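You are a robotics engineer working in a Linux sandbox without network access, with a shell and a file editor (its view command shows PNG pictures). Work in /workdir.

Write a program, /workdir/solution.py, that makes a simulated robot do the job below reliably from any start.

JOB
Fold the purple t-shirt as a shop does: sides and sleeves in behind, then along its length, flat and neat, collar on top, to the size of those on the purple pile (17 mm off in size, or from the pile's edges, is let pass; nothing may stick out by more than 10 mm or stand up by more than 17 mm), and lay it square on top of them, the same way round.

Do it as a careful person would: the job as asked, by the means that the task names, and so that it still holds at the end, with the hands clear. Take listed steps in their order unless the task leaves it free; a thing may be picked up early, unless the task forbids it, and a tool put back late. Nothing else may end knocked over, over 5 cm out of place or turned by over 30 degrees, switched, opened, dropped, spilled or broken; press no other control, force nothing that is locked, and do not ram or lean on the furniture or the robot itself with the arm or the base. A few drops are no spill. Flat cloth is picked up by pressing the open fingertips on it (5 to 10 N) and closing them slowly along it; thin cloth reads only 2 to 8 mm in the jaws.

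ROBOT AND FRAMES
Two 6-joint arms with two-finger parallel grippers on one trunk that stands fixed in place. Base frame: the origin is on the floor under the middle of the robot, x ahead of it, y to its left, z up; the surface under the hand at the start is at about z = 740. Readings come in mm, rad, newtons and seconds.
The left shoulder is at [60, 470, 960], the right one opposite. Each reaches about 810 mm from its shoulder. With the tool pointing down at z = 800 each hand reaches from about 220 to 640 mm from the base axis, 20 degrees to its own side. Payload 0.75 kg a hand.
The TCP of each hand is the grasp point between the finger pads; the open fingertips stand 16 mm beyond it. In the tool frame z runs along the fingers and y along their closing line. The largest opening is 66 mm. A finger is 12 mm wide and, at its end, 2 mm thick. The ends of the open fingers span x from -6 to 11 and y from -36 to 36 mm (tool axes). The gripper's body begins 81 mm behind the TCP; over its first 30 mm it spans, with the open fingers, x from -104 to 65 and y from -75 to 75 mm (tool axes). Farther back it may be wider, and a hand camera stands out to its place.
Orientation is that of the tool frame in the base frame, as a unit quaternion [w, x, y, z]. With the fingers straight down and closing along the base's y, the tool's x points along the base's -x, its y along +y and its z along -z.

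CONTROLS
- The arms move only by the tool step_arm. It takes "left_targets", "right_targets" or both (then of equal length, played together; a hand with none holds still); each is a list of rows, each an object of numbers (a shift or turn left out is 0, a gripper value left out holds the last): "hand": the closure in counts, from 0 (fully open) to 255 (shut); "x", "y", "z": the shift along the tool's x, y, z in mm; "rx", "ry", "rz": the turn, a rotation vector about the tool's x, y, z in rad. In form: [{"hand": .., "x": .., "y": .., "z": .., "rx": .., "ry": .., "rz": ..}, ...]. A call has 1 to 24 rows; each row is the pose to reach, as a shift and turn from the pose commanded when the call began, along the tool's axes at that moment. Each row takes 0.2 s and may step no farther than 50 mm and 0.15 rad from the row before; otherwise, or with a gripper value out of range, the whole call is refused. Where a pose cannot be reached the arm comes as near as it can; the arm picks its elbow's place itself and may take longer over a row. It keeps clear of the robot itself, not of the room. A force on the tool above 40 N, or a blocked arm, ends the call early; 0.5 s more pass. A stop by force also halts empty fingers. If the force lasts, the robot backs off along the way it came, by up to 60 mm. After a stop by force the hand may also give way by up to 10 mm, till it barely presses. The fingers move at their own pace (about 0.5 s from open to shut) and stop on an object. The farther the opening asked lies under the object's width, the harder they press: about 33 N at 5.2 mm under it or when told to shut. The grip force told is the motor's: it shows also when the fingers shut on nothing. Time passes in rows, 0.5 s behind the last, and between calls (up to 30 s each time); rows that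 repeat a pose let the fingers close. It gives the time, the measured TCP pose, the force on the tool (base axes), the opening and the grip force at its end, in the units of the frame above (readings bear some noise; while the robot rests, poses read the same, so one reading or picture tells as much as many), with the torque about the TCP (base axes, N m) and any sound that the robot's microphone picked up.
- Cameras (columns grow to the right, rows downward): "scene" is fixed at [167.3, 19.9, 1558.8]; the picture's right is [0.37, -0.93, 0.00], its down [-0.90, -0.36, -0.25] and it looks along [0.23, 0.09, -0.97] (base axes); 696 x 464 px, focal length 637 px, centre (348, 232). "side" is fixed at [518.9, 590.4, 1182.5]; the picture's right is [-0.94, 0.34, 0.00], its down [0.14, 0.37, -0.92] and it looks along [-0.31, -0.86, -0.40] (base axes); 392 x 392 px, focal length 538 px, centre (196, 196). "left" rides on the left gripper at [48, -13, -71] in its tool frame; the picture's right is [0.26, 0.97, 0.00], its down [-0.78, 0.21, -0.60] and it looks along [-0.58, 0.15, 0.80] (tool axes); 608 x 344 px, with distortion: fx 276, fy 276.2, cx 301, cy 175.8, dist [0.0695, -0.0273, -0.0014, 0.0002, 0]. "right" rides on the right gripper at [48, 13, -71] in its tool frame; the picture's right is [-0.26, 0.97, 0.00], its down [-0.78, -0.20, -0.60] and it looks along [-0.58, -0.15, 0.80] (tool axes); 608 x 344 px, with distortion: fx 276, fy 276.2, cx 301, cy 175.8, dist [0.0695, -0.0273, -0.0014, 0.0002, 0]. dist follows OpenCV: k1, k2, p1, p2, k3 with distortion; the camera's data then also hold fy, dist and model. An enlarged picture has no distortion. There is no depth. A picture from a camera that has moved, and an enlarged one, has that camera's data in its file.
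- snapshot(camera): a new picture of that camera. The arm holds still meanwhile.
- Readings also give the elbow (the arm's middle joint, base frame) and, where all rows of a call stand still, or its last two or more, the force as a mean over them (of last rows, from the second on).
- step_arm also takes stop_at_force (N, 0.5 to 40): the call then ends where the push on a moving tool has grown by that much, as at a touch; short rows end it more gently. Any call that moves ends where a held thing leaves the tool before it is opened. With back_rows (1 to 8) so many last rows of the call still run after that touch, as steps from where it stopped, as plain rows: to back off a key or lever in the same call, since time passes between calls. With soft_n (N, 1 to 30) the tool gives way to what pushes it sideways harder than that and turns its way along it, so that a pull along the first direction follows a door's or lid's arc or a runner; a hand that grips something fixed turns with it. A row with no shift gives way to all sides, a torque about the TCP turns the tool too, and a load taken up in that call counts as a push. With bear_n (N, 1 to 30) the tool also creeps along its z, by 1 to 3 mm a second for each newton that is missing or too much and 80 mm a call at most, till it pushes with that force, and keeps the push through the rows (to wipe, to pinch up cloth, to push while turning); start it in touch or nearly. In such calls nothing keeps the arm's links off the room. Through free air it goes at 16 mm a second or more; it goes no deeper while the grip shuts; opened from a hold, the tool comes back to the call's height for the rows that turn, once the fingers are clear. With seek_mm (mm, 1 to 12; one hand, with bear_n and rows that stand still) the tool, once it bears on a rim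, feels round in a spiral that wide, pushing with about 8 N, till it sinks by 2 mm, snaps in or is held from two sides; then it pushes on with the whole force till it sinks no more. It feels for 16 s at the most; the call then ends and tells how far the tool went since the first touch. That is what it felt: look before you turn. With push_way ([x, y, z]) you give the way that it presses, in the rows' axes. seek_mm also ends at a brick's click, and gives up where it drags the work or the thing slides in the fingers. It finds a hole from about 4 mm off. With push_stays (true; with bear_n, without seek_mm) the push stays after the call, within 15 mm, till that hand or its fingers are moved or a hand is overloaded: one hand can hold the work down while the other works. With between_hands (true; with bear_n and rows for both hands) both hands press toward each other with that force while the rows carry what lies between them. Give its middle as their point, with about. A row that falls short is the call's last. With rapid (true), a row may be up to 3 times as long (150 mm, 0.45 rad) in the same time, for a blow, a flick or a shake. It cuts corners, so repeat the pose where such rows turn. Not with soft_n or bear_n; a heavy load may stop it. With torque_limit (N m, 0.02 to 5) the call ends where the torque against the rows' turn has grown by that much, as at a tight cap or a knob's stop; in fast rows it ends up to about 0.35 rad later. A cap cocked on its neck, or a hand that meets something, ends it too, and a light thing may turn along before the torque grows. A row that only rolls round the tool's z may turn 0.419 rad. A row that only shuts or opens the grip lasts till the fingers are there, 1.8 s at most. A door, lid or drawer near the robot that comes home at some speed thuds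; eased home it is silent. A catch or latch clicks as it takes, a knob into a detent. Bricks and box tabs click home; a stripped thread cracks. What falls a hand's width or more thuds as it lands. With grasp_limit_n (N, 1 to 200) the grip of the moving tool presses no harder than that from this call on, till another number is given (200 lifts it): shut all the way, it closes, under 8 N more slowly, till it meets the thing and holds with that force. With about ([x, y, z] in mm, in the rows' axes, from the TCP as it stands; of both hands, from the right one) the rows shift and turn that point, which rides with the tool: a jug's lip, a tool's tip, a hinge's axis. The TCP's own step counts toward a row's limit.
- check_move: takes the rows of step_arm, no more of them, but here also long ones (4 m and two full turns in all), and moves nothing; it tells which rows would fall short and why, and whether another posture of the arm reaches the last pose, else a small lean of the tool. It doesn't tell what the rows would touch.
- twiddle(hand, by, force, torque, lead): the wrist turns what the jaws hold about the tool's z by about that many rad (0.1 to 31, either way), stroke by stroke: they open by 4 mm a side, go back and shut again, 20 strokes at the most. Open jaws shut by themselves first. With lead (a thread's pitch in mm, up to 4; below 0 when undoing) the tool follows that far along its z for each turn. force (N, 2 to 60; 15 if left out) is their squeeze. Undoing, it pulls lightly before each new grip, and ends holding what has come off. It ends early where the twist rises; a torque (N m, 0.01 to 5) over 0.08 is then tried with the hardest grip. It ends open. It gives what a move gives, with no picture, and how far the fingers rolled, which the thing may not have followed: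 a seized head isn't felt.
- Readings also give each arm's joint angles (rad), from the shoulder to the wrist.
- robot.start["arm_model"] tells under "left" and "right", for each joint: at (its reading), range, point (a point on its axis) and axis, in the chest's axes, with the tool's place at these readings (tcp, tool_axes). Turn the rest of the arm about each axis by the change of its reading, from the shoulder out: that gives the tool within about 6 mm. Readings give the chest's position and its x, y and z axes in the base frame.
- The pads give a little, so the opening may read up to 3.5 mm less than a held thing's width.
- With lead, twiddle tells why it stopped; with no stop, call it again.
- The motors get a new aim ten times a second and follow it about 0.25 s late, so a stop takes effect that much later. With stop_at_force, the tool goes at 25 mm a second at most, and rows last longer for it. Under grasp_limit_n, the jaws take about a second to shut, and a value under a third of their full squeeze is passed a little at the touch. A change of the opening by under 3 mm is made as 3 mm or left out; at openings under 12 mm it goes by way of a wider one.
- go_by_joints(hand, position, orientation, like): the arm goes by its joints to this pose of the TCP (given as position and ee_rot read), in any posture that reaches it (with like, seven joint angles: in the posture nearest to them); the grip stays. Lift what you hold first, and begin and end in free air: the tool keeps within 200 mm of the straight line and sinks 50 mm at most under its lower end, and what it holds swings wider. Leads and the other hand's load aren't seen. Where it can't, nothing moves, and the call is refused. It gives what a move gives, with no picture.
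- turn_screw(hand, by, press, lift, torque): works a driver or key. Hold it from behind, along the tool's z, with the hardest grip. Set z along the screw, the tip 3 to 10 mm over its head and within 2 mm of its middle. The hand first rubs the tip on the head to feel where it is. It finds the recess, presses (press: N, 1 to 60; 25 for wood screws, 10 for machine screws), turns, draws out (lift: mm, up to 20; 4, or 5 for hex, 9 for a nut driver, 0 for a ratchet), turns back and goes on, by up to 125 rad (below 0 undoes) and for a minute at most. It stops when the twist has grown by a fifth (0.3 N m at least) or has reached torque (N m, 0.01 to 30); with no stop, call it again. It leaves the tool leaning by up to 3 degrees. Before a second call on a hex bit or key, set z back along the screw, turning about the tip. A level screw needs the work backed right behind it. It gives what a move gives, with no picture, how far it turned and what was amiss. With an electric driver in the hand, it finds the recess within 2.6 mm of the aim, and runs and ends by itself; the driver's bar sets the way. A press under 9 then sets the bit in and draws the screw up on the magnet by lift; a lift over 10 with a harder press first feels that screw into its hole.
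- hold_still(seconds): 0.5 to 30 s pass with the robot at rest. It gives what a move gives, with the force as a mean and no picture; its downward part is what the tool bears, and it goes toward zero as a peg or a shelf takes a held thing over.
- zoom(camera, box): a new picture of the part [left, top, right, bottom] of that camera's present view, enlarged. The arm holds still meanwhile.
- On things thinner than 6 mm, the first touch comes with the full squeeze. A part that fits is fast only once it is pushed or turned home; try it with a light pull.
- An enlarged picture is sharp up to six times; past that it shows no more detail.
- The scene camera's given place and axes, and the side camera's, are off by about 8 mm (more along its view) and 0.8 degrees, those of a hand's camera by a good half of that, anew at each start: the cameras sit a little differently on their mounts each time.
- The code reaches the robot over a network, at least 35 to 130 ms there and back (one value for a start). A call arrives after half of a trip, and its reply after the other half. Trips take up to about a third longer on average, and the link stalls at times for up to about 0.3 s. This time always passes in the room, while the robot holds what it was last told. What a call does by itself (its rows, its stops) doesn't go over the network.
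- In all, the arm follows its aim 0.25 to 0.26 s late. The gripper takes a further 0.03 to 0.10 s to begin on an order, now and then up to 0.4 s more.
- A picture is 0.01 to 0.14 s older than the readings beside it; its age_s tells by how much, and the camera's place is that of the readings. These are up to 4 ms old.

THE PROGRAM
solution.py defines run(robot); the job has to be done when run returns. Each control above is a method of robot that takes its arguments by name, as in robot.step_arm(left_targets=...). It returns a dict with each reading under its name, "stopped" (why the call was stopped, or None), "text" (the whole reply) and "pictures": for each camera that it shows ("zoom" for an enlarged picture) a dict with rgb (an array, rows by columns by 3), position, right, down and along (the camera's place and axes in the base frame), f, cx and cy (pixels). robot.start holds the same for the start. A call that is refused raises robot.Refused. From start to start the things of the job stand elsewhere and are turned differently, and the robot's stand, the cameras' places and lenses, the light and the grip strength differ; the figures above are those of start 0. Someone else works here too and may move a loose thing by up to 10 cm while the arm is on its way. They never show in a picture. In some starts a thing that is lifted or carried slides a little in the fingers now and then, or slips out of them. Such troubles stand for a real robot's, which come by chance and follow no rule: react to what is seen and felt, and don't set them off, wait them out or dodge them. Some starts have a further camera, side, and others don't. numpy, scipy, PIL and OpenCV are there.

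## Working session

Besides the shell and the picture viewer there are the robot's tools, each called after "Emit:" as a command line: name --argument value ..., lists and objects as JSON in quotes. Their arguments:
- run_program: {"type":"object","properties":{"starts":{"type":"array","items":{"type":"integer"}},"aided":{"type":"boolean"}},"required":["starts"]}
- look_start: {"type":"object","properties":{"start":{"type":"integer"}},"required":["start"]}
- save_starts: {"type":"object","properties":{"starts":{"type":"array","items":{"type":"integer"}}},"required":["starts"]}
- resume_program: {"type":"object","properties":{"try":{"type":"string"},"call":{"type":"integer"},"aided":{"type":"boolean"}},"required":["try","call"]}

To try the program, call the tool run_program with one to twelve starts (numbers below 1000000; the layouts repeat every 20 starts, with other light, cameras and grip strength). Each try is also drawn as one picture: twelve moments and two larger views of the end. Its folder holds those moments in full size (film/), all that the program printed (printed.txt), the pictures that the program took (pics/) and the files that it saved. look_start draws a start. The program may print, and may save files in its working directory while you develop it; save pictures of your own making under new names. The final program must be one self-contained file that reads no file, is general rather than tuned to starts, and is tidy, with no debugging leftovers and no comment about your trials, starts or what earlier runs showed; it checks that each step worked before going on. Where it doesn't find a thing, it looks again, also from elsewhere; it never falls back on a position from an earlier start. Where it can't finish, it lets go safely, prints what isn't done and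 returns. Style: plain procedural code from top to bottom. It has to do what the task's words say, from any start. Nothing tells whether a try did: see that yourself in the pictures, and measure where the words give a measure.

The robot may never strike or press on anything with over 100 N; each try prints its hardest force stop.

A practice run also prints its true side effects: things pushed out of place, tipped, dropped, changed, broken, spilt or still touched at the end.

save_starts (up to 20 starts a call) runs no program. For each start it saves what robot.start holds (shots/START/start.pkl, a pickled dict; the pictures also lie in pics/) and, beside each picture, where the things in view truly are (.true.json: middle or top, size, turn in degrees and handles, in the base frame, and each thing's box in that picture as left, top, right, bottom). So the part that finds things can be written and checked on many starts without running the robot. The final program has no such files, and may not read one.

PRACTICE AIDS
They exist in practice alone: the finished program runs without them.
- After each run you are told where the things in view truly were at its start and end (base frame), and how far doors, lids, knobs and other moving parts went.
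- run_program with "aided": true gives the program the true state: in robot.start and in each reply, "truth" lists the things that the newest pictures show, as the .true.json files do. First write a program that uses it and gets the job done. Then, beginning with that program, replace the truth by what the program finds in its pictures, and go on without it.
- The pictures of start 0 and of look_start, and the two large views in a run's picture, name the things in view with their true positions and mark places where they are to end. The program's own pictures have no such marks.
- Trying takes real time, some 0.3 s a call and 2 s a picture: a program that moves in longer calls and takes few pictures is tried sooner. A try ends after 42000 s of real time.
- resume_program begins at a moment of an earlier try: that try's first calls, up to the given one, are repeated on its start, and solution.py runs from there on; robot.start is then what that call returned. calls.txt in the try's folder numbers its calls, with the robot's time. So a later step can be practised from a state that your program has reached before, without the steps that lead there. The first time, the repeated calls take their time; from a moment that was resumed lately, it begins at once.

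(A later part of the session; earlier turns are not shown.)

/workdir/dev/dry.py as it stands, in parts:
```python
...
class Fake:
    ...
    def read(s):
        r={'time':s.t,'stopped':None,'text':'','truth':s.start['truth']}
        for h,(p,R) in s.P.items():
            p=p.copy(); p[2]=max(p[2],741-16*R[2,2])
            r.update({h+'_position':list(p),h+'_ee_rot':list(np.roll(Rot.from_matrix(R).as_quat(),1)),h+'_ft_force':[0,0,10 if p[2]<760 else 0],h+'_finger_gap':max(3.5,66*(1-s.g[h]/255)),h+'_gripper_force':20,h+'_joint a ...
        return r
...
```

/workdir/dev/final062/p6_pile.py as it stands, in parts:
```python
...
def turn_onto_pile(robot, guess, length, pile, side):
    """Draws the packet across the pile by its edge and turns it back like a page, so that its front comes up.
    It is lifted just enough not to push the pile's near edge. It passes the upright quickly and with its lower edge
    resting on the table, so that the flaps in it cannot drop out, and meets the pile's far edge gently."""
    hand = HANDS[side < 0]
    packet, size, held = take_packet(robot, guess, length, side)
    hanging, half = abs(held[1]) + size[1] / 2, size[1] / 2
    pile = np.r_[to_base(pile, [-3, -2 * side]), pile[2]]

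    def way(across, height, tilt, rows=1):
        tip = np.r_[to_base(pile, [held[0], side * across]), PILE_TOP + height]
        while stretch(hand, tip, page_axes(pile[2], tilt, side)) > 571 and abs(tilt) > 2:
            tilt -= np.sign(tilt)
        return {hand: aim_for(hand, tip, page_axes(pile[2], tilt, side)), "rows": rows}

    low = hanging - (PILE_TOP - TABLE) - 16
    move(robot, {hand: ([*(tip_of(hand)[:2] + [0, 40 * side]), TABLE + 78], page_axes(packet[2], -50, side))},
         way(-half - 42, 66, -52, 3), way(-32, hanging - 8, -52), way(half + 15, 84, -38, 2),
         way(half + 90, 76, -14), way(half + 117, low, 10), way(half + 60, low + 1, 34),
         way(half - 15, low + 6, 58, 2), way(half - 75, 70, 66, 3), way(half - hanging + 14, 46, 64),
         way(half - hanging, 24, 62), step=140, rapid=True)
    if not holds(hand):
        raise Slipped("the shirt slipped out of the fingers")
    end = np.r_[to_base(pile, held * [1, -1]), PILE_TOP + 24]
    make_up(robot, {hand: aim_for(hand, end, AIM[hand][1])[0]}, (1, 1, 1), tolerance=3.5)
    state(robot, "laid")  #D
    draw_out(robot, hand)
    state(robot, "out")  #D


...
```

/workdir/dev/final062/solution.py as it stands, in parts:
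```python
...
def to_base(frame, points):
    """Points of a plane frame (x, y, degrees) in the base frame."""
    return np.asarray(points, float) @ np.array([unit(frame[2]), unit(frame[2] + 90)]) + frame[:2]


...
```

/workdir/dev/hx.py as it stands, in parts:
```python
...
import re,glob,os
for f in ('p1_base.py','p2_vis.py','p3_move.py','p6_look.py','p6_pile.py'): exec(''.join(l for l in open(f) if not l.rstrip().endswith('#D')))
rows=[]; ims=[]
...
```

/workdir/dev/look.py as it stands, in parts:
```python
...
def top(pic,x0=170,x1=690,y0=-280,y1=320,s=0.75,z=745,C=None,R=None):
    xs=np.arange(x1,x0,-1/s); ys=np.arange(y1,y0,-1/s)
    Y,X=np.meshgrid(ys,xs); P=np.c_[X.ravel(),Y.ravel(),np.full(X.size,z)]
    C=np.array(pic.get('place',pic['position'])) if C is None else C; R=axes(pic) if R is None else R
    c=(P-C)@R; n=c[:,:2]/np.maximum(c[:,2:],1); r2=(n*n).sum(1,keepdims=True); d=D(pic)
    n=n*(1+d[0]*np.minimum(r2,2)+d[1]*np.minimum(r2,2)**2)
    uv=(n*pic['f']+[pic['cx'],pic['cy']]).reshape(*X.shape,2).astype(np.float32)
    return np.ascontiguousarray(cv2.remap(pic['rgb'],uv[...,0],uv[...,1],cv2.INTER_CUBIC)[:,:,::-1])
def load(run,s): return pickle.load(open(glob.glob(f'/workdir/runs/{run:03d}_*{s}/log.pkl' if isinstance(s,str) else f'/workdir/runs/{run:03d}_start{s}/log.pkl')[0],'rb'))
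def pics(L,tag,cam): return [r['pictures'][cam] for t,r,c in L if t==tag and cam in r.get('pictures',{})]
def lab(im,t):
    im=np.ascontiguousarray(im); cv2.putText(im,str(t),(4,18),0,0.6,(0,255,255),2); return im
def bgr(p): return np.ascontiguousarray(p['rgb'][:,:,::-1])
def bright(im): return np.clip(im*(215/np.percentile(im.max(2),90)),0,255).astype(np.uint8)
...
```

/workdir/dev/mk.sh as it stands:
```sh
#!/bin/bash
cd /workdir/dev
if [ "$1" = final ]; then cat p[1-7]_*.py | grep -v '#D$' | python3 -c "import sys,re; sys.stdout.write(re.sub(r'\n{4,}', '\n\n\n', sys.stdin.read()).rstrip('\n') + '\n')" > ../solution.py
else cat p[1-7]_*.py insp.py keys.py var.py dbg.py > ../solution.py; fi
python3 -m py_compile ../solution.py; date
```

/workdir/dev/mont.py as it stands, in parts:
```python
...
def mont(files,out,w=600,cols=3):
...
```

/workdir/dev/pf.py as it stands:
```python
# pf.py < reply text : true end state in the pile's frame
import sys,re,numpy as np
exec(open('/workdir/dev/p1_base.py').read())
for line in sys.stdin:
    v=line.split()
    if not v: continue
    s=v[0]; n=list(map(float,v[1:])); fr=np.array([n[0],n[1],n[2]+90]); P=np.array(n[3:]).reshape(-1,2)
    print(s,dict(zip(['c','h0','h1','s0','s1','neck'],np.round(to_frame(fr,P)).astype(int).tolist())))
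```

```bash
cd /workdir/runs; python3 - <<'EOF'
import glob,os,time,subprocess
for run in ('062','058','049'):
  for d in sorted(glob.glob(f'{run}_start*')):
    fs=sorted(glob.glob(d+'/pics/*.png')); t=[os.stat(f).st_ctime for f in fs]
    gaps=[(round((t[i+1]-t[i])/60,1),os.path.basename(fs[i])[:-4],time.strftime('%H:%M',time.gmtime(t[i]))) for i in range(len(t)-1) if t[i+1]-t[i]>240]
    print(d,gaps)
EOF
```

```text
062_start500 [(6.6, '044_right', '04:49'), (6.0, '053_scene', '04:56'), (5.1, '096_left', '05:15'), (7.7, '104_scene', '05:20'), (9.2, '113_scene', '05:28'), (20.9, '129_scene', '05:38'), (25.4, '136_scene', '05:59')]
062_start501 [(6.2, '041_right', '04:50'), (5.8, '050_scene', '04:56'), (4.1, '083_right', '05:12'), (4.2, '092_scene', '05:16')]
062_start502 [(7.9, '041_right', '04:49'), (5.3, '050_scene', '04:57'), (4.6, '083_right', '05:13'), (5.7, '092_scene', '05:17'), (8.2, '101_scene', '05:23'), (22.2, '117_scene', '05:32'), (28.9, '124_scene', '05:54')]
062_start503 [(5.8, '044_right', '04:49'), (6.4, '052_scene', '04:55'), (4.3, '090_right', '05:12'), (5.9, '099_scene', '05:16'), (7.6, '108_scene', '05:22')]
062_start504 [(5.9, '041_right', '04:50'), (7.2, '050_left', '04:56'), (4.1, '094_right', '05:15'), (4.7, '103_scene', '05:20'), (9.5, '110_scene', '05:24')]
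062_start505 [(6.3, '041_right', '04:49'), (6.1, '048_scene', '04:55'), (4.7, '063_left', '05:04'), (4.4, '081_right', '05:12'), (5.5, '090_scene', '05:17'), (7.3, '099_scene', '05:22'), (22.5, '114_scene', '05:30'), (29.3, '121_scene', '05:52')]
062_start506 [(5.7, '041_right', '04:49'), (6.5, '048_scene', '04:54'), (4.6, '063_left', '05:04'), (4.2, '070_scene', '05:08'), (4.5, '079_right', '05:13'), (4.9, '088_scene', '05:17'), (8.9, '096_scene', '05:22')]
062_start507 [(5.7, '041_right', '04:50'), (6.3, '048_scene', '04:55'), (5.7, '087_scene', '05:16'), (7.3, '096_scene', '05:22')]
062_start508 [(6.0, '041_right', '04:50'), (6.0, '048_scene', '04:56'), (7.7, '063_left', '05:04'), (4.7, '079_right', '05:16'), (10.3, '088_scene', '05:20'), (9.9, '097_scene', '05:31'), (20.0, '112_scene', '05:41'), (22.3, '120_scene', '06:01')]
062_start509 [(7.4, '041_right', '04:50'), (6.6, '050_scene', '04:57'), (4.3, '068_left', '05:07'), (4.7, '087_right', '05:15'), (6.9, '096_scene', '05:19'), (10.4, '105_scene', '05:26'), (21.7, '121_scene', '05:37'), (25.2, '128_scene', '05:59')]
062_start510 [(5.8, '041_right', '04:50'), (6.0, '048_scene', '04:55'), (4.1, '070_scene', '05:07'), (4.1, '079_right', '05:12'), (5.2, '088_scene', '05:16'), (6.3, '097_scene', '05:21'), (23.3, '130_scene', '05:29'), (29.5, '138_scene', '05:52')]
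062_start511 [(6.2, '041_right', '04:50'), (6.3, '049_scene', '04:56'), (4.3, '064_left', '05:05'), (4.3, '082_right', '05:13'), (5.4, '091_scene', '05:17'), (8.7, '100_scene', '05:22'), (22.0, '116_scene', '05:32'), (27.1, '123_scene', '05:54')]
058_start303 [(4.0, '086_right', '02:48'), (5.3, '095_scene', '02:52'), (5.3, '122_scene', '03:01'), (5.2, '127_scene', '03:07'), (12.6, '131_scene', '03:12'), (25.5, '140_left', '03:25')]
058_start309 [(4.1, '042_right', '02:32'), (4.6, '089_right', '02:49'), (6.9, '125_scene', '03:01'), (5.2, '131_scene', '03:08'), (11.8, '135_scene', '03:14'), (25.6, '143_left', '03:25')]
058_start402 [(4.5, '090_right', '02:49'), (4.8, '100_scene', '02:53'), (5.6, '127_scene', '03:02'), (4.7, '133_scene', '03:08'), (9.7, '137_scene', '03:12'), (28.0, '145_left', '03:22')]
058_start413 [(4.1, '085_right', '02:47'), (5.4, '095_scene', '02:51'), (5.8, '121_scene', '03:00'), (5.0, '127_scene', '03:06'), (9.8, '131_scene', '03:11'), (28.3, '139_left', '03:21')]
058_start415 [(4.3, '089_right', '02:48'), (4.7, '099_scene', '02:53'), (4.7, '127_scene', '03:01'), (4.4, '133_scene', '03:06'), (6.9, '137_scene', '03:10'), (29.9, '145_left', '03:17')]
058_start417 [(5.2, '090_right', '02:48'), (5.4, '100_scene', '02:53'), (6.6, '126_scene', '03:03'), (4.8, '132_scene', '03:09'), (13.6, '136_scene', '03:14'), (23.2, '145_left', '03:28')]
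058_start418 [(4.1, '069_left', '02:42'), (5.3, '087_right', '02:49'), (4.7, '097_scene', '02:54'), (5.7, '125_scene', '03:03'), (5.2, '131_scene', '03:09'), (13.6, '135_scene', '03:14'), (23.0, '144_left', '03:28')]
058_start419 [(5.5, '088_right', '02:48'), (4.7, '098_scene', '02:54'), (5.5, '123_scene', '03:02'), (4.9, '129_scene', '03:08'), (11.1, '133_scene', '03:13'), (22.7, '141_left', '03:24')]
058_start421 [(4.9, '089_right', '02:47'), (4.2, '099_scene', '02:52'), (4.4, '125_scene', '03:00'), (4.2, '130_scene', '03:04'), (7.4, '134_scene', '03:09'), (30.3, '143_left', '03:16')]
058_start424 [(4.0, '061_left', '02:39'), (4.5, '118_scene', '02:59'), (7.0, '143_scene', '03:08'), (9.5, '149_scene', '03:15'), (12.1, '153_scene', '03:25'), (16.7, '161_left', '03:37')]
058_start425 [(4.2, '087_right', '02:47'), (4.2, '097_scene', '02:52'), (4.8, '122_scene', '03:00'), (4.3, '128_scene', '03:04'), (9.7, '132_scene', '03:09'), (30.5, '141_left', '03:19')]
058_start427 [(5.0, '102_scene', '02:50'), (5.7, '128_scene', '02:59'), (4.5, '134_scene', '03:04'), (7.1, '138_scene', '03:09'), (31.2, '146_left', '03:16')]
049_start300 [(4.7, '075_scene', '21:51'), (4.4, '087_right', '21:56'), (5.4, '096_scene', '22:00'), (33.0, '120_scene', '22:09')]
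049_start301 [(4.2, '083_right', '21:54'), (5.6, '092_scene', '21:58'), (34.2, '115_scene', '22:07')]
049_start302 [(5.4, '088_right', '21:53'), (6.9, '097_scene', '21:58'), (31.8, '122_scene', '22:08')]
049_start303 [(4.5, '082_right', '21:53'), (6.6, '091_scene', '21:58'), (32.9, '115_scene', '22:08')]
049_start304 [(5.3, '050_left', '21:41'), (4.3, '073_left', '21:52'), (5.0, '094_right', '22:00'), (4.1, '103_scene', '22:05'), (4.8, '110_scene', '22:09'), (30.4, '126_scene', '22:14')]
049_start305 [(5.0, '081_right', '21:52'), (5.6, '090_scene', '21:57'), (34.0, '113_scene', '22:06')]
049_start306 [(5.0, '079_right', '21:52'), (5.0, '088_scene', '21:57'), (33.4, '112_scene', '22:07')]
049_start307 [(4.2, '073_scene', '21:50'), (6.1, '090_scene', '21:58'), (33.5, '114_scene', '22:08')]
049_start308 [(4.8, '079_right', '21:53'), (5.9, '088_scene', '21:58'), (31.8, '112_scene', '22:07')]
049_start309 [(5.2, '084_right', '21:54'), (6.2, '093_scene', '21:59'), (33.4, '117_scene', '22:09')]
049_start310 [(4.7, '084_right', '21:53'), (6.7, '092_scene', '21:58'), (35.4, '116_scene', '22:07')]
049_start311 [(5.1, '081_right', '21:54'), (6.3, '090_scene', '21:59'), (33.1, '115_scene', '22:08')]
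```

```bash
cd /workdir/dev; python3 - <<'EOF'
from look import *
exec(open('p1_base.py').read())
import re
ims=[]
for s in (402,417,421,415):
    L=load(58,s); txt=open(f'../runs/058_start{s}/out.txt').read()
    g=lambda k:[[float(x) for x in re.findall(r'-?\d+\.?\d*|nan',l)] for l in txt.split('\n') if l.startswith(k)]
    pk=g('packet')[-1]
    for tag in ('packet','scooped'):
        p=pics(L,tag,'scene')[-1]
        ims.append(lab(bright(top(p,pk[0]-150,pk[0]+150,pk[1]-150,pk[1]+150,1.25,750)),f'{s} {tag}'))
    T=[t for x in L[::-1] for t in x[1].get('truth',[])]
    p=[t for t in T if t['name'].startswith('folded') and t['centre'][2]>760][0]; c=np.r_[p['centre'][:2],p['yaw']+90]
    for tag in ('before','after'):
        im=bright(top(pics(L,tag,'left')[-1],c[0]-190,c[0]+190,c[1]-190,c[1]+190,1.2,797))
        M=cv2.getRotationMatrix2D((228,228),-c[2],1); ims.append(lab(cv2.warpAffine(im,M,(456,456))[43:413,43:413],tag))
mont(ims,'../pics/m.png',370,4)
EOF
```

```text
(no output)
```

View /workdir/pics/m.png

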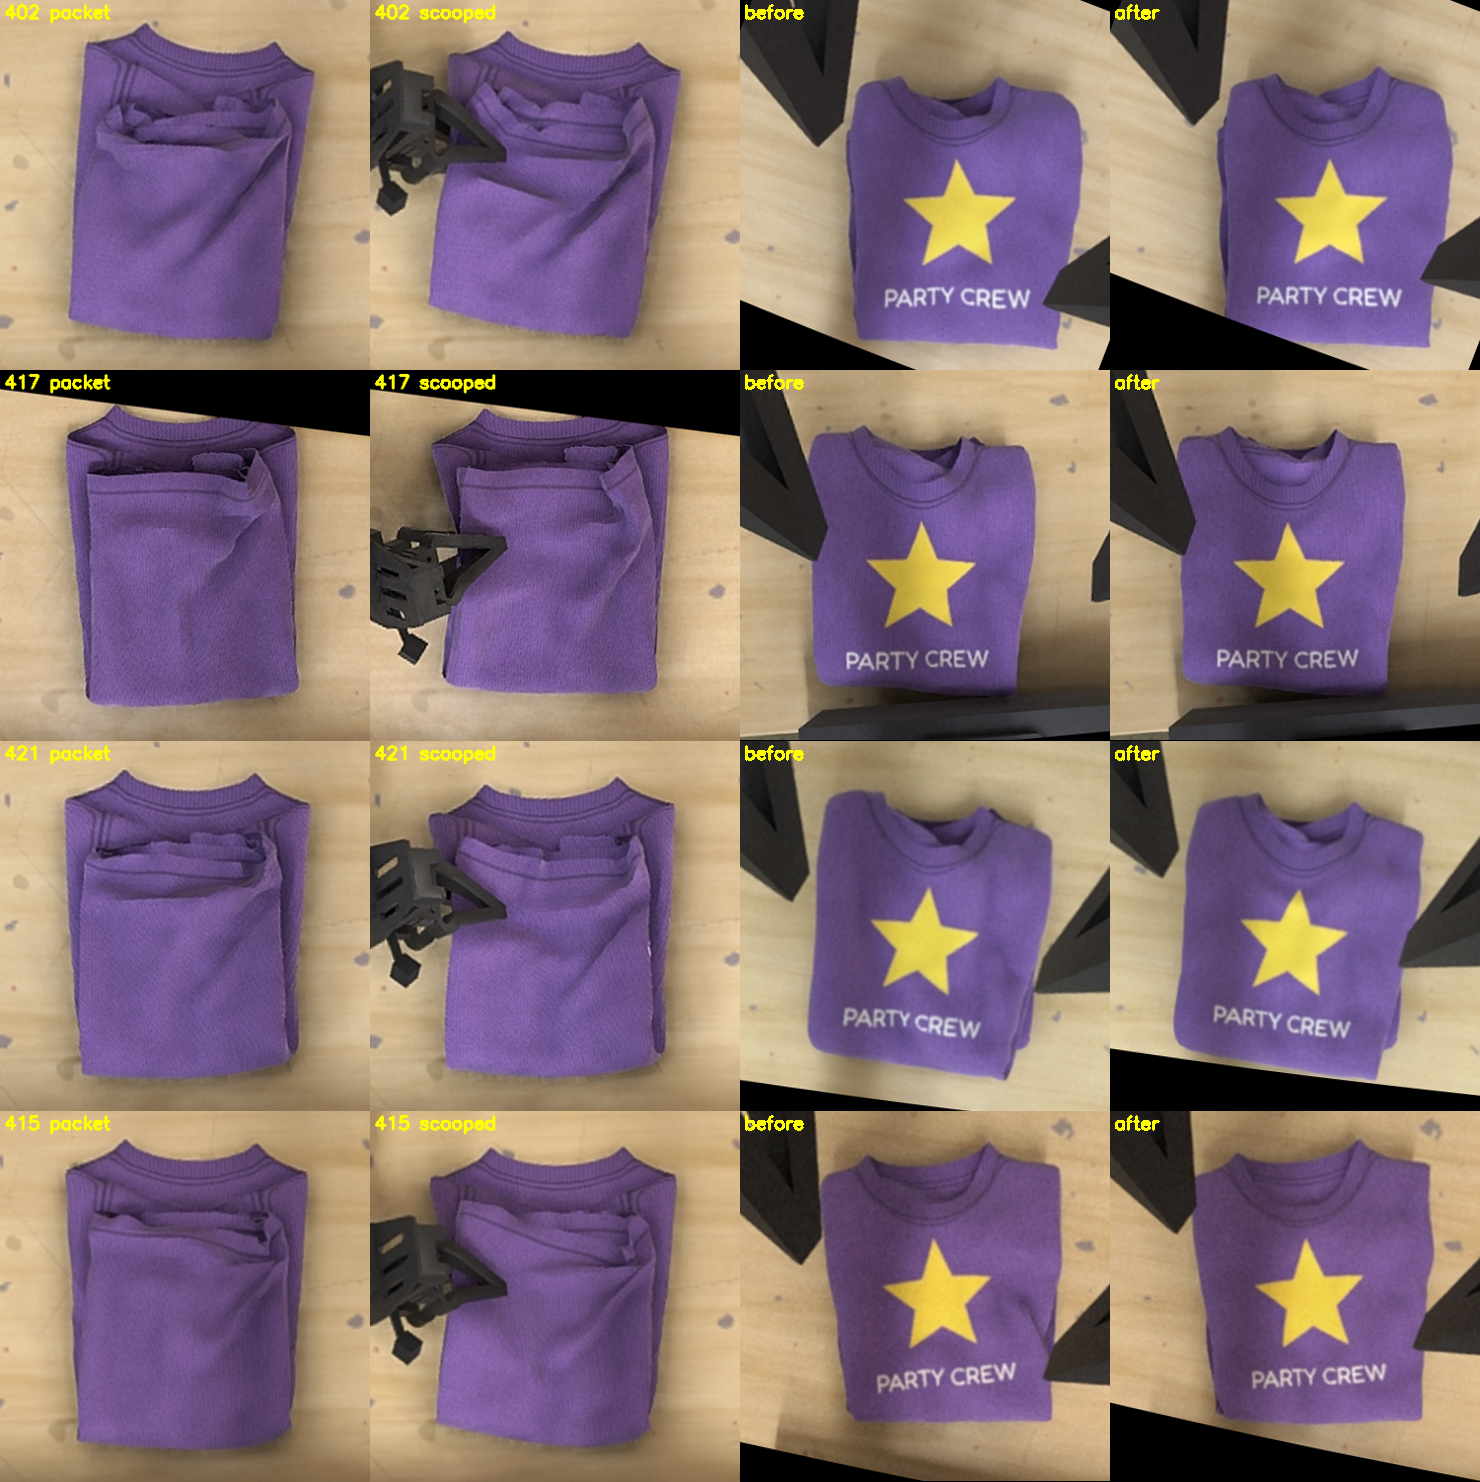

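```bash
cd /workdir/dev; python3 pf.py <<'EOF'
500 381 493 -58 369 483 419 587 444 508 381 548 439 460 459 551
502 454 489 -70 443 478 519 558 519 492 470 547 505 439 546 524
505 416 475 -118 406 474 520 476 465 430 467 484 419 411 508 425
508 399 430 -93 389 424 493 487 468 389 438 466 430 373 502 426
509 361 522 -75 347 517 430 587 424 514 389 572 404 484 453 550
510 386 513 -82 376 503 452 576 436 501 424 557 433 457 468 535
511 329 420 -59 323 413 377 507 389 422 352 474 381 401 401 465
EOF
```

```text
500 {'c': [-15, -2], 'h0': [82, 60], 'h1': [61, -21], 's0': [29, 47], 's1': [32, -59], 'neck': [97, 8]}
502 {'c': [-14, -7], 'h0': [85, 43], 'h1': [62, -19], 's0': [35, 49], 's1': [31, -64], 'neck': [98, 1]}
505 {'c': [-8, -6], 'h0': [91, 50], 'h1': [64, -17], 's0': [41, 32], 's1': [33, -55], 'neck': [105, -1]}
508 {'c': [-10, -7], 'h0': [91, 62], 'h1': [71, -37], 's0': [37, 38], 's1': [34, -55], 'neck': [103, 1]}
509 {'c': [-15, -1], 'h0': [83, 45], 'h1': [59, -24], 's0': [40, 41], 's1': [32, -48], 'neck': [96, 3]}
510 {'c': [-11, -9], 'h0': [74, 53], 'h1': [48, -19], 's0': [44, 38], 's1': [39, -62], 'neck': [84, 10]}
511 {'c': [-9, -3], 'h0': [86, 50], 'h1': [52, -29], 's0': [48, 34], 's1': [35, -43], 'neck': [85, 1]}
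```

```bash
cd /workdir/dev; python3 - <<'EOF'
s=open('p6_pile.py').read()
a="    pile = np.r_[to_base(pile, [-3, -2 * side]), pile[2]]\n"
assert a in s
open('p6_pile.py','w').write(s.replace(a,""))
EOF
./mk.sh final; mkdir -p final063; cp ../solution.py p[1-7]_*.py final063/; diff final062/solution.py ../solution.py
```

```text
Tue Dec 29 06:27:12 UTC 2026
1124d1123
<     pile = np.r_[to_base(pile, [-3, -2 * side]), pile[2]]
```

Emit:
run_program --starts '[512,513,514,515,516,517,518,519,521,523]'

```text
start 512: the program ran to its end; ended at 196 s after 136 calls; force stops 0; side effects: none; picture: runs/063_start512/film.png
truly, at the start (base frame, mm): purple t-shirt middle [431.0, 20.0, 742.0], its own corners (two of the hem, then the upper outer ends) [[200.0, -147.0, 742.0], [200.0, 186.0, 742.0], [546.0, 272.0, 743.0], [546.0, -232.0, 743.0]], the middle of its top edge [634.0, 20.0, 742.0], 100% lying open; confetti tube middle [570.0, -474.0, 845.0], turned -95.0 degrees; folded purple t-shirt middle [360.0, 439.0, 771.0], turned -107.0 degrees; folded purple t-shirt middle [367.0, 430.0, 750.0], turned -110.0 degrees
truly, at the end (base frame, mm): purple t-shirt middle [349.0, 434.0, 793.0], its own corners (two of the hem, then the upper outer ends) [[469.0, 464.0, 788.0], [422.0, 397.0, 791.0], [406.0, 468.0, 791.0], [376.0, 401.0, 796.0]], the middle of its top edge [455.0, 409.0, 783.0], 27% lying open; folded purple t-shirt middle [360.0, 439.0, 771.0], turned -107.0 degrees; folded purple t-shirt middle [367.0, 430.0, 750.0], turned -110.0 degrees; confetti tube middle [570.0, -474.0, 845.0], turned -95.0 degrees; confetti tube middle [575.0, -557.0, 845.0], turned -88.0 degrees
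The shirt lies folded on the pile.

start 513: the program ran to its end; ended at 193 s after 135 calls; force stops 0; side effects: none; picture: runs/063_start513/film.png
truly, at the start (base frame, mm): purple t-shirt middle [431.0, 20.0, 742.0], its own corners (two of the hem, then the upper outer ends) [[200.0, -147.0, 742.0], [200.0, 186.0, 742.0], [546.0, 272.0, 743.0], [546.0, -232.0, 743.0]], the middle of its top edge [634.0, 20.0, 742.0], 100% lying open; folded purple t-shirt middle [389.0, 455.0, 771.0], turned -98.0 degrees; folded purple t-shirt middle [398.0, 440.0, 750.0], turned -101.0 degrees; bubble tub middle [568.0, -467.0, 1172.0], turned -89.0 degrees
truly, at the end (base frame, mm): purple t-shirt middle [386.0, 450.0, 793.0], its own corners (two of the hem, then the upper outer ends) [[497.0, 514.0, 788.0], [460.0, 416.0, 787.0], [448.0, 491.0, 788.0], [418.0, 390.0, 803.0]], the middle of its top edge [481.0, 446.0, 783.0], 28% lying open; folded purple t-shirt middle [389.0, 455.0, 771.0], turned -98.0 degrees; folded purple t-shirt middle [398.0, 440.0, 750.0], turned -101.0 degrees; confetti tube middle [570.0, -474.0, 845.0], turned -95.0 degrees; bubble tub middle [568.0, -467.0, 1172.0], turned -89.0 degrees; confetti tube middle [575.0, -557.0, 845.0], turned -88.0 degrees
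The shirt lies folded on the pile.

start 514: the program ran to its end; ended at 198 s after 138 calls; force stops 1, the hardest at 40 N; side effects: none; picture: runs/063_start514/film.png
truly, at the start (base frame, mm): purple t-shirt middle [431.0, 20.0, 742.0], its own corners (two of the hem, then the upper outer ends) [[200.0, -147.0, 742.0], [200.0, 186.0, 742.0], [546.0, 272.0, 743.0], [546.0, -232.0, 743.0]], the middle of its top edge [634.0, 20.0, 742.0], 100% lying open
truly, at the end (base frame, mm): purple t-shirt middle [459.0, 497.0, 793.0], its own corners (two of the hem, then the upper outer ends) [[523.0, 572.0, 787.0], [538.0, 488.0, 785.0], [507.0, 555.0, 791.0], [514.0, 461.0, 802.0]], the middle of its top edge [550.0, 539.0, 784.0], 27% lying open; folded purple t-shirt middle [460.0, 507.0, 771.0], turned -73.0 degrees; folded purple t-shirt middle [473.0, 507.0, 750.0], turned -75.0 degrees; confetti tube middle [570.0, -474.0, 845.0], turned -95.0 degrees
The shirt lies folded on the pile.

start 515: the program ran to its end; ended at 211 s after 143 calls; force stops 0; side effects: none; picture: runs/063_start515/film.png
truly, at the start (base frame, mm): purple t-shirt middle [431.0, 20.0, 742.0], its own corners (two of the hem, then the upper outer ends) [[200.0, -147.0, 742.0], [200.0, 186.0, 742.0], [546.0, 272.0, 743.0], [546.0, -232.0, 743.0]], the middle of its top edge [634.0, 20.0, 742.0], 100% lying open; folded purple t-shirt middle [385.0, 490.0, 771.0], turned -80.0 degrees; folded purple t-shirt middle [398.0, 490.0, 750.0], turned -83.0 degrees
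truly, at the end (base frame, mm): purple t-shirt middle [378.0, 486.0, 793.0], its own corners (two of the hem, then the upper outer ends) [[465.0, 548.0, 787.0], [450.0, 477.0, 791.0], [427.0, 536.0, 790.0], [425.0, 443.0, 798.0]], the middle of its top edge [469.0, 506.0, 783.0], 28% lying open; folded purple t-shirt middle [399.0, 490.0, 750.0], turned -83.0 degrees; confetti tube middle [570.0, -474.0, 845.0], turned -95.0 degrees; confetti tube middle [575.0, -557.0, 845.0], turned -88.0 degrees
The shirt lies folded on the pile.

start 516: the program ran to its end; ended at 196 s after 138 calls; force stops 0; side effects: none; picture: runs/063_start516/film.png
truly, at the start (base frame, mm): purple t-shirt middle [431.0, 20.0, 742.0], its own corners (two of the hem, then the upper outer ends) [[200.0, -147.0, 742.0], [200.0, 186.0, 742.0], [546.0, 272.0, 743.0], [546.0, -232.0, 743.0]], the middle of its top edge [634.0, 20.0, 742.0], 100% lying open; folded purple t-shirt middle [376.0, 406.0, 771.0], turned -72.0 degrees; folded purple t-shirt middle [389.0, 406.0, 750.0], turned -75.0 degrees
truly, at the end (base frame, mm): purple t-shirt middle [370.0, 399.0, 793.0], its own corners (two of the hem, then the upper outer ends) [[456.0, 490.0, 787.0], [456.0, 411.0, 787.0], [394.0, 464.0, 794.0], [425.0, 352.0, 801.0]], the middle of its top edge [469.0, 439.0, 783.0], 27% lying open; folded purple t-shirt middle [376.0, 406.0, 771.0], turned -72.0 degrees; folded purple t-shirt middle [389.0, 406.0, 750.0], turned -75.0 degrees; confetti tube middle [570.0, -474.0, 845.0], turned -95.0 degrees; bubble tub middle [568.0, -467.0, 1172.0], turned -89.0 degrees; confetti tube middle [575.0, -557.0, 845.0], turned -88.0 degrees
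The shirt lies folded on the pile.

start 517: the program ran to its end; ended at 198 s after 136 calls; force stops 0; side effects: none; picture: runs/063_start517/film.png
truly, at the start (base frame, mm): purple t-shirt middle [431.0, 20.0, 742.0], its own corners (two of the hem, then the upper outer ends) [[200.0, -147.0, 742.0], [200.0, 186.0, 742.0], [546.0, 272.0, 743.0], [546.0, -232.0, 743.0]], the middle of its top edge [634.0, 20.0, 742.0], 100% lying open; confetti tube middle [570.0, -474.0, 845.0], turned -95.0 degrees; folded purple t-shirt middle [306.0, 505.0, 771.0], turned -95.0 degrees; folded purple t-shirt middle [316.0, 492.0, 750.0], turned -97.0 degrees
truly, at the end (base frame, mm): purple t-shirt middle [301.0, 505.0, 793.0], its own corners (two of the hem, then the upper outer ends) [[406.0, 539.0, 794.0], [375.0, 485.0, 784.0], [359.0, 545.0, 794.0], [331.0, 448.0, 807.0]], the middle of its top edge [403.0, 507.0, 785.0], 27% lying open; folded purple t-shirt middle [306.0, 505.0, 771.0], turned -95.0 degrees; folded purple t-shirt middle [316.0, 492.0, 750.0], turned -97.0 degrees; confetti tube middle [570.0, -474.0, 845.0], turned -95.0 degrees; confetti tube middle [575.0, -557.0, 845.0], turned -88.0 degrees
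The shirt lies folded on the pile.

start 518: the program ran to its end; ended at 197 s after 138 calls; force stops 0; side effects: none; picture: runs/063_start518/film.png
truly, at the start (base frame, mm): purple t-shirt middle [431.0, 20.0, 742.0], its own corners (two of the hem, then the upper outer ends) [[200.0, -147.0, 742.0], [200.0, 186.0, 742.0], [546.0, 272.0, 743.0], [546.0, -232.0, 743.0]], the middle of its top edge [634.0, 20.0, 742.0], 100% lying open; folded purple t-shirt middle [463.0, 511.0, 771.0], turned -79.0 degrees; folded purple t-shirt middle [476.0, 512.0, 750.0], turned -81.0 degrees; bubble tub middle [568.0, -467.0, 1172.0], turned -89.0 degrees
truly, at the end (base frame, mm): purple t-shirt middle [458.0, 508.0, 794.0], its own corners (two of the hem, then the upper outer ends) [[539.0, 575.0, 791.0], [548.0, 477.0, 786.0], [500.0, 547.0, 791.0], [495.0, 487.0, 802.0]], the middle of its top edge [542.0, 540.0, 783.0], 28% lying open; folded purple t-shirt middle [463.0, 510.0, 771.0], turned -78.0 degrees; folded purple t-shirt middle [476.0, 512.0, 750.0], turned -81.0 degrees; confetti tube middle [570.0, -474.0, 845.0], turned -95.0 degrees; bubble tub middle [568.0, -467.0, 1172.0], turned -89.0 degrees; confetti tube middle [575.0, -557.0, 845.0], turned -88.0 degrees
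The shirt lies folded on the pile.

start 519: the program ran to its end; ended at 194 s after 137 calls; force stops 0; side effects: none; picture: runs/063_start519/film.png
truly, at the start (base frame, mm): purple t-shirt middle [431.0, 20.0, 742.0], its own corners (two of the hem, then the upper outer ends) [[200.0, -147.0, 742.0], [200.0, 186.0, 742.0], [546.0, 272.0, 743.0], [546.0, -232.0, 743.0]], the middle of its top edge [634.0, 20.0, 742.0], 100% lying open; folded purple t-shirt middle [457.0, 440.0, 771.0], turned -75.0 degrees
truly, at the end (base frame, mm): purple t-shirt middle [448.0, 435.0, 793.0], its own corners (two of the hem, then the upper outer ends) [[521.0, 520.0, 787.0], [513.0, 423.0, 794.0], [490.0, 498.0, 790.0], [507.0, 399.0, 799.0]], the middle of its top edge [558.0, 473.0, 783.0], 28% lying open; folded purple t-shirt middle [456.0, 441.0, 771.0], turned -76.0 degrees; folded purple t-shirt middle [469.0, 443.0, 750.0], turned -78.0 degrees; confetti tube middle [570.0, -474.0, 845.0], turned -95.0 degrees; bubble tub middle [568.0, -467.0, 1172.0], turned -89.0 degrees; confetti tube middle [575.0, -557.0, 845.0], turned -88.0 degrees
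The shirt lies folded on the pile.

start 521: the program ran to its end; ended at 198 s after 136 calls; force stops 0; side effects: none; picture: runs/063_start521/film.png
truly, at the start (base frame, mm): purple t-shirt middle [431.0, 20.0, 742.0], its own corners (two of the hem, then the upper outer ends) [[200.0, -147.0, 742.0], [200.0, 186.0, 742.0], [546.0, 272.0, 743.0], [546.0, -232.0, 743.0]], the middle of its top edge [634.0, 20.0, 742.0], 100% lying open; folded purple t-shirt middle [449.0, 488.0, 771.0], turned -88.0 degrees; folded purple t-shirt middle [460.0, 482.0, 750.0], turned -90.0 degrees
truly, at the end (base frame, mm): purple t-shirt middle [444.0, 487.0, 793.0], its own corners (two of the hem, then the upper outer ends) [[525.0, 525.0, 787.0], [513.0, 465.0, 790.0], [501.0, 533.0, 792.0], [495.0, 431.0, 800.0]], the middle of its top edge [534.0, 502.0, 783.0], 28% lying open; folded purple t-shirt middle [450.0, 488.0, 771.0], turned -88.0 degrees; folded purple t-shirt middle [461.0, 482.0, 750.0], turned -90.0 degrees; confetti tube middle [570.0, -474.0, 845.0], turned -95.0 degrees; confetti tube middle [575.0, -557.0, 845.0], turned -88.0 degrees
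The shirt lies folded on the pile.

start 523: the program ran to its end; ended at 202 s after 143 calls; force stops 0; side effects: none; picture: runs/063_start523/film.png
truly, at the start (base frame, mm): purple t-shirt middle [431.0, 20.0, 742.0], its own corners (two of the hem, then the upper outer ends) [[200.0, -147.0, 742.0], [200.0, 186.0, 742.0], [546.0, 272.0, 743.0], [546.0, -232.0, 743.0]], the middle of its top edge [634.0, 20.0, 742.0], 100% lying open; folded purple t-shirt middle [357.0, 418.0, 771.0], turned -108.0 degrees; folded purple t-shirt middle [363.0, 409.0, 750.0], turned -111.0 degrees
truly, at the end (base frame, mm): purple t-shirt middle [351.0, 419.0, 794.0], its own corners (two of the hem, then the upper outer ends) [[447.0, 423.0, 787.0], [400.0, 389.0, 792.0], [432.0, 433.0, 791.0], [365.0, 356.0, 795.0]], the middle of its top edge [459.0, 374.0, 783.0], 27% lying open; folded purple t-shirt middle [357.0, 417.0, 771.0], turned -109.0 degrees; folded purple t-shirt middle [363.0, 409.0, 750.0], turned -111.0 degrees; confetti tube middle [570.0, -474.0, 845.0], turned -95.0 degrees; confetti tube middle [575.0, -557.0, 845.0], turned -88.0 degrees
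The shirt lies folded on the pile.
```

```bash
cd /workdir/dev; python3 fin2.py 63 512,513,514,515,516,517,518,519,521,523; python3 pf.py <<'EOF'
512 360 439 -107 349 434 469 464 422 397 406 468 376 401 455 409
513 389 455 -98 386 450 497 514 460 416 448 491 418 390 481 446
514 460 507 -73 459 497 523 572 538 488 507 555 514 461 550 539
515 385 490 -80 378 486 465 548 450 477 427 536 425 443 469 506
516 376 406 -72 370 399 456 490 456 411 394 464 425 352 469 439
517 306 505 -95 301 505 406 539 375 485 359 545 331 448 403 507
518 463 510 -78 458 508 539 575 548 477 500 547 495 487 542 540
519 456 441 -76 448 435 521 520 513 423 490 498 507 399 558 473
521 450 488 -88 444 487 525 525 513 465 501 533 495 431 534 502
523 357 417 -109 351 419 447 423 400 389 432 433 365 356 459 374
EOF
grep -v "step_arm$\|snapshot$" ../runs/063_start514/calls.txt | head; cat ../runs/063_start514/printed.txt
```

```text
512 pile collar/crease/far/near [105. 107.  88.  88.] after [108. 108.  84.  99.] cam moved 9.0
513 pile collar/crease/far/near [110. 112.  92.  92.] after [116. 109.  98. 100.] cam moved 11.1
514 pile collar/crease/far/near [106. 107.  87.  88.] after [112. 108.  84.  98.] cam moved 5.7
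515 pile collar/crease/far/near [107. 110.  89.  89.] after [112. 116.  94. 100.] cam moved 7.0
516 pile collar/crease/far/near [108. 110.  89.  89.] after [110. 109.  85.  98.] cam moved 4.4
517 pile collar/crease/far/near [105. 108.  88.  88.] after [110. 106.  90.  93.] cam moved 6.1
518 pile collar/crease/far/near [110. 110.  89.  91.] after [112. 108.  95. 102.] cam moved 8.9
519 pile collar/crease/far/near [109. 111.  90.  91.] after [116. 121.  97.  97.] cam moved 7.4
521 pile collar/crease/far/near [106. 110.  89.  90.] after [112.  nan  93.  95.] cam moved 5.2
523 pile collar/crease/far/near [110. 113.  91.  90.] after [122. 109.  91.  87.] cam moved 7.1
512 {'c': [-9, -8], 'h0': [97, 56], 'h1': [72, -22], 's0': [36, 41], 's1': [26, -32], 'neck': [100, -1]}
513 {'c': [-2, -5], 'h0': [99, 73], 'h1': [76, -29], 's0': [53, 44], 's1': [38, -60], 'neck': [92, 4]}
514 {'c': [-4, -9], 'h0': [79, 44], 'h1': [69, -41], 's0': [59, 32], 's1': [38, -60], 'neck': [95, 4]}
515 {'c': [-8, -3], 'h0': [89, 43], 'h1': [62, -24], 's0': [49, 38], 's1': [31, -53], 'neck': [86, 1]}
516 {'c': [-8, -5], 'h0': [102, 55], 'h1': [78, -20], 's0': [35, 50], 's1': [30, -66], 'neck': [99, 3]}
517 {'c': [-5, 0], 'h0': [97, 43], 'h1': [70, -14], 's0': [49, 44], 's1': [30, -55], 'neck': [96, 10]}
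518 {'c': [-5, -1], 'h0': [88, 48], 'h1': [76, -50], 's0': [44, 28], 's1': [27, -29], 'neck': [84, 13]}
519 {'c': [-9, -4], 'h0': [82, 61], 'h1': [51, -31], 's0': [47, 47], 's1': [39, -53], 'neck': [107, 6]}
521 {'c': [-6, -1], 'h0': [76, 34], 'h1': [62, -25], 's0': [53, 43], 's1': [43, -59], 'neck': [84, 11]}
523 {'c': [-6, 0], 'h0': [83, 35], 'h1': [50, -12], 's0': [66, 40], 's1': [27, -55], 'neck': [110, -7]}
The shirt lies folded on the pile.
```

View /workdir/pics/m.png

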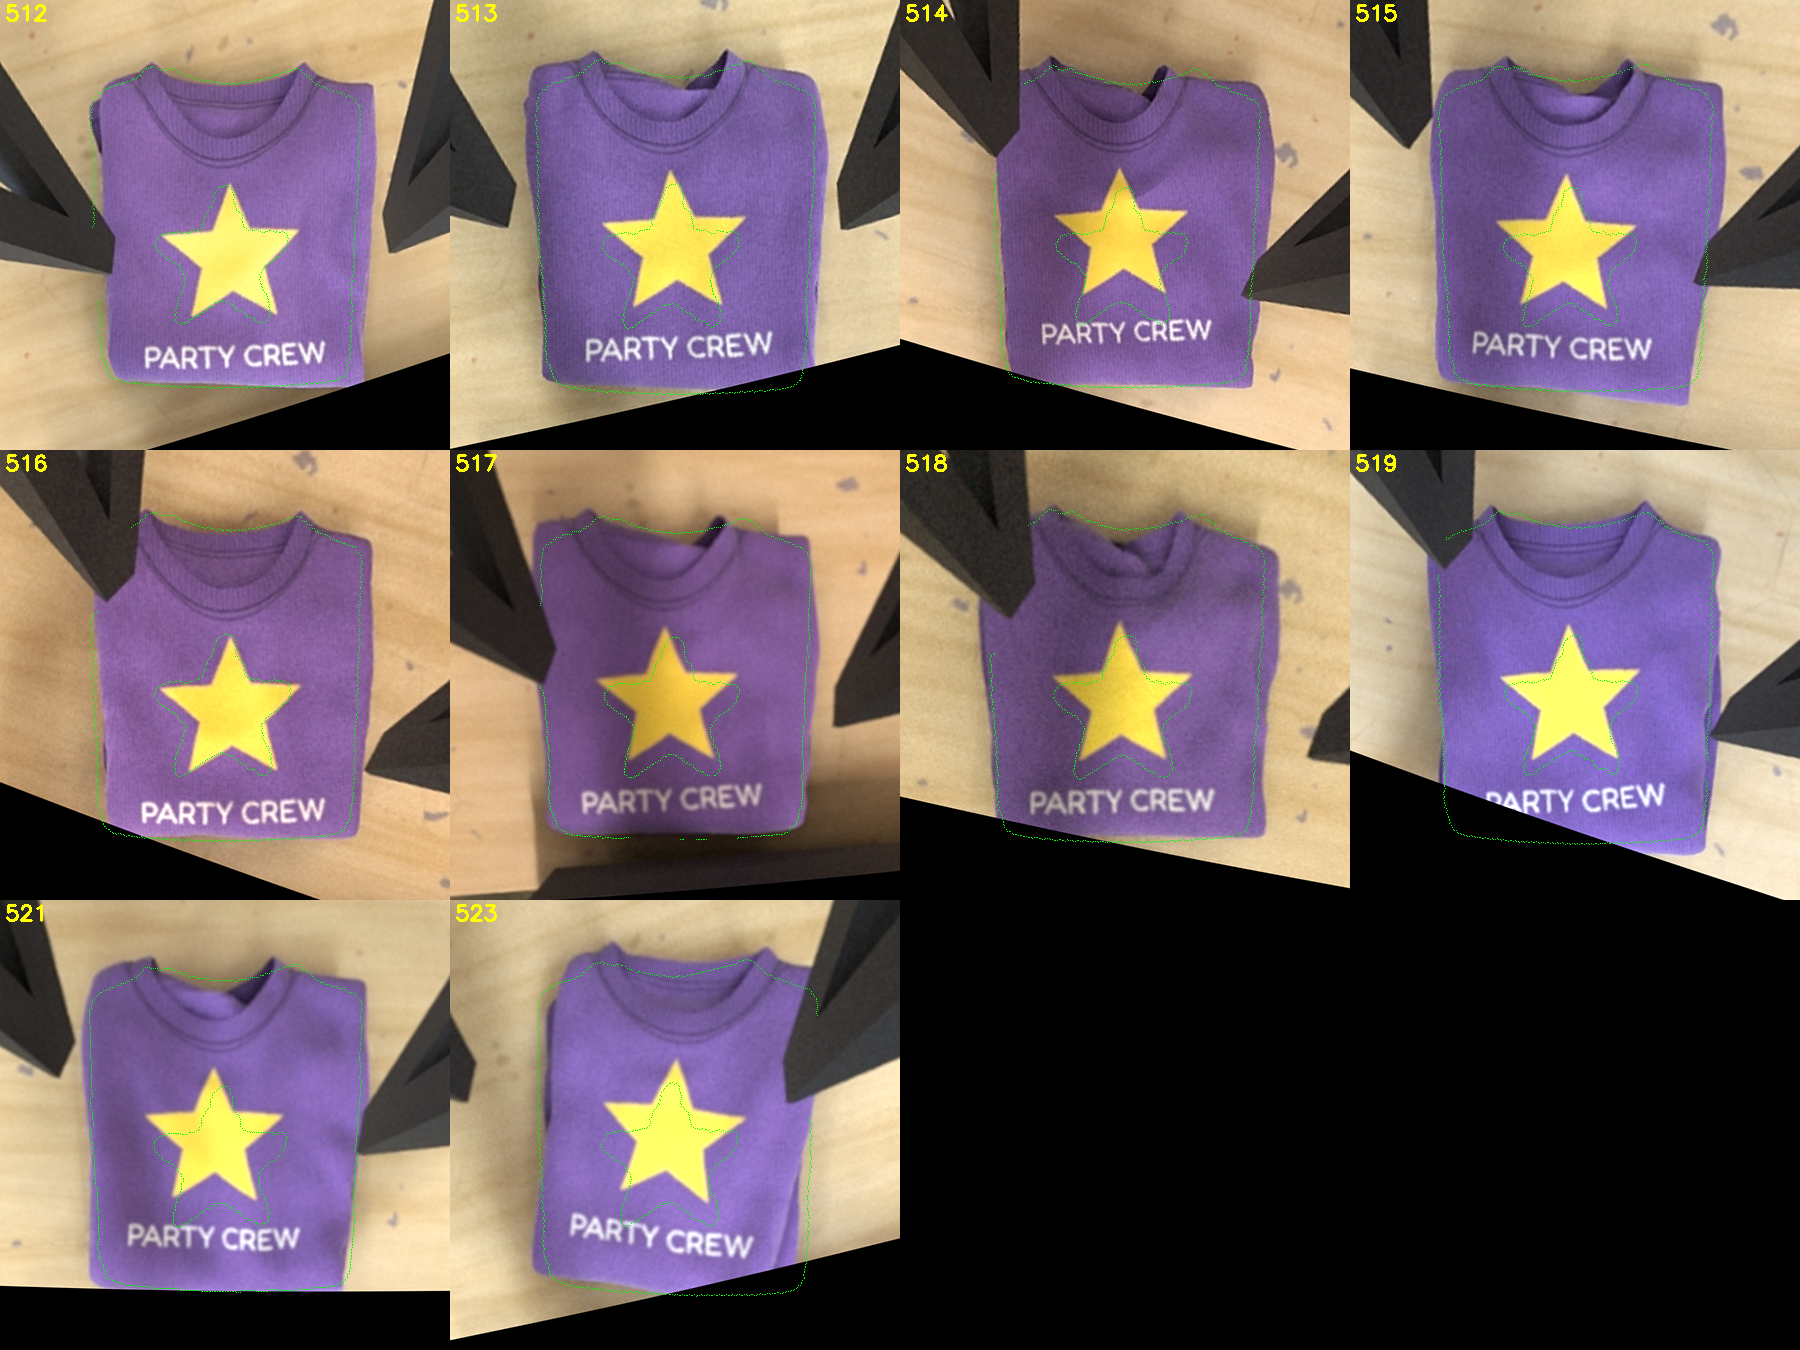

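```bash
cd /workdir/dev
python3 - <<'EOF'
from look import *
import glob
exec(open('p1_base.py').read())
for run in (39,48,55,58,59,60,61):
  o=[]
  for d in sorted(glob.glob(f'../runs/{run:03d}_start*')):
    s=int(d.split('start')[1]); L=load(run,s)
    T=[t for x in L[::-1] for t in x[1].get('truth',[])]
    t=[t for t in T if t['name']=='purple t-shirt'][0]
    C=np.array(t['corners'])[:,:2]; n=np.array(t['neck'][:2]); c=np.array(t['centre'][:2])
    sh=C[np.argsort(np.linalg.norm(C-n,axis=1))[:2]].mean(0); u=(sh-C.mean(0)); u/=np.linalg.norm(u)
    o.append(f"{s}:{(n-sh)@u:.0f}")
  print(run,*o)
L=load(60,418); Vv=pics(L,'v','left')
mont([bright(bgr(p)) for p in Vv],'../pics/m.png',600,3)
EOF
```

```text
39 200:-0 202:4 203:5 204:10 206:-3 207:11 208:42 209:9 211:8 213:-7 215:2 217:11
48 202:-21 203:9 206:8 208:1 217:7 221:-12 225:5 230:8 232:7 234:-18 236:1 238:10
55 402:8 403:6 406:11 409:8 412:7 413:10 414:4 415:6 416:6 417:9 418:14 419:7
58 303:10 309:10 402:-3 413:7 415:13 417:-7 418:12 419:10 421:-8 424:2 425:8 427:7
59 418:12
60 418:-7
61 418:-1
```

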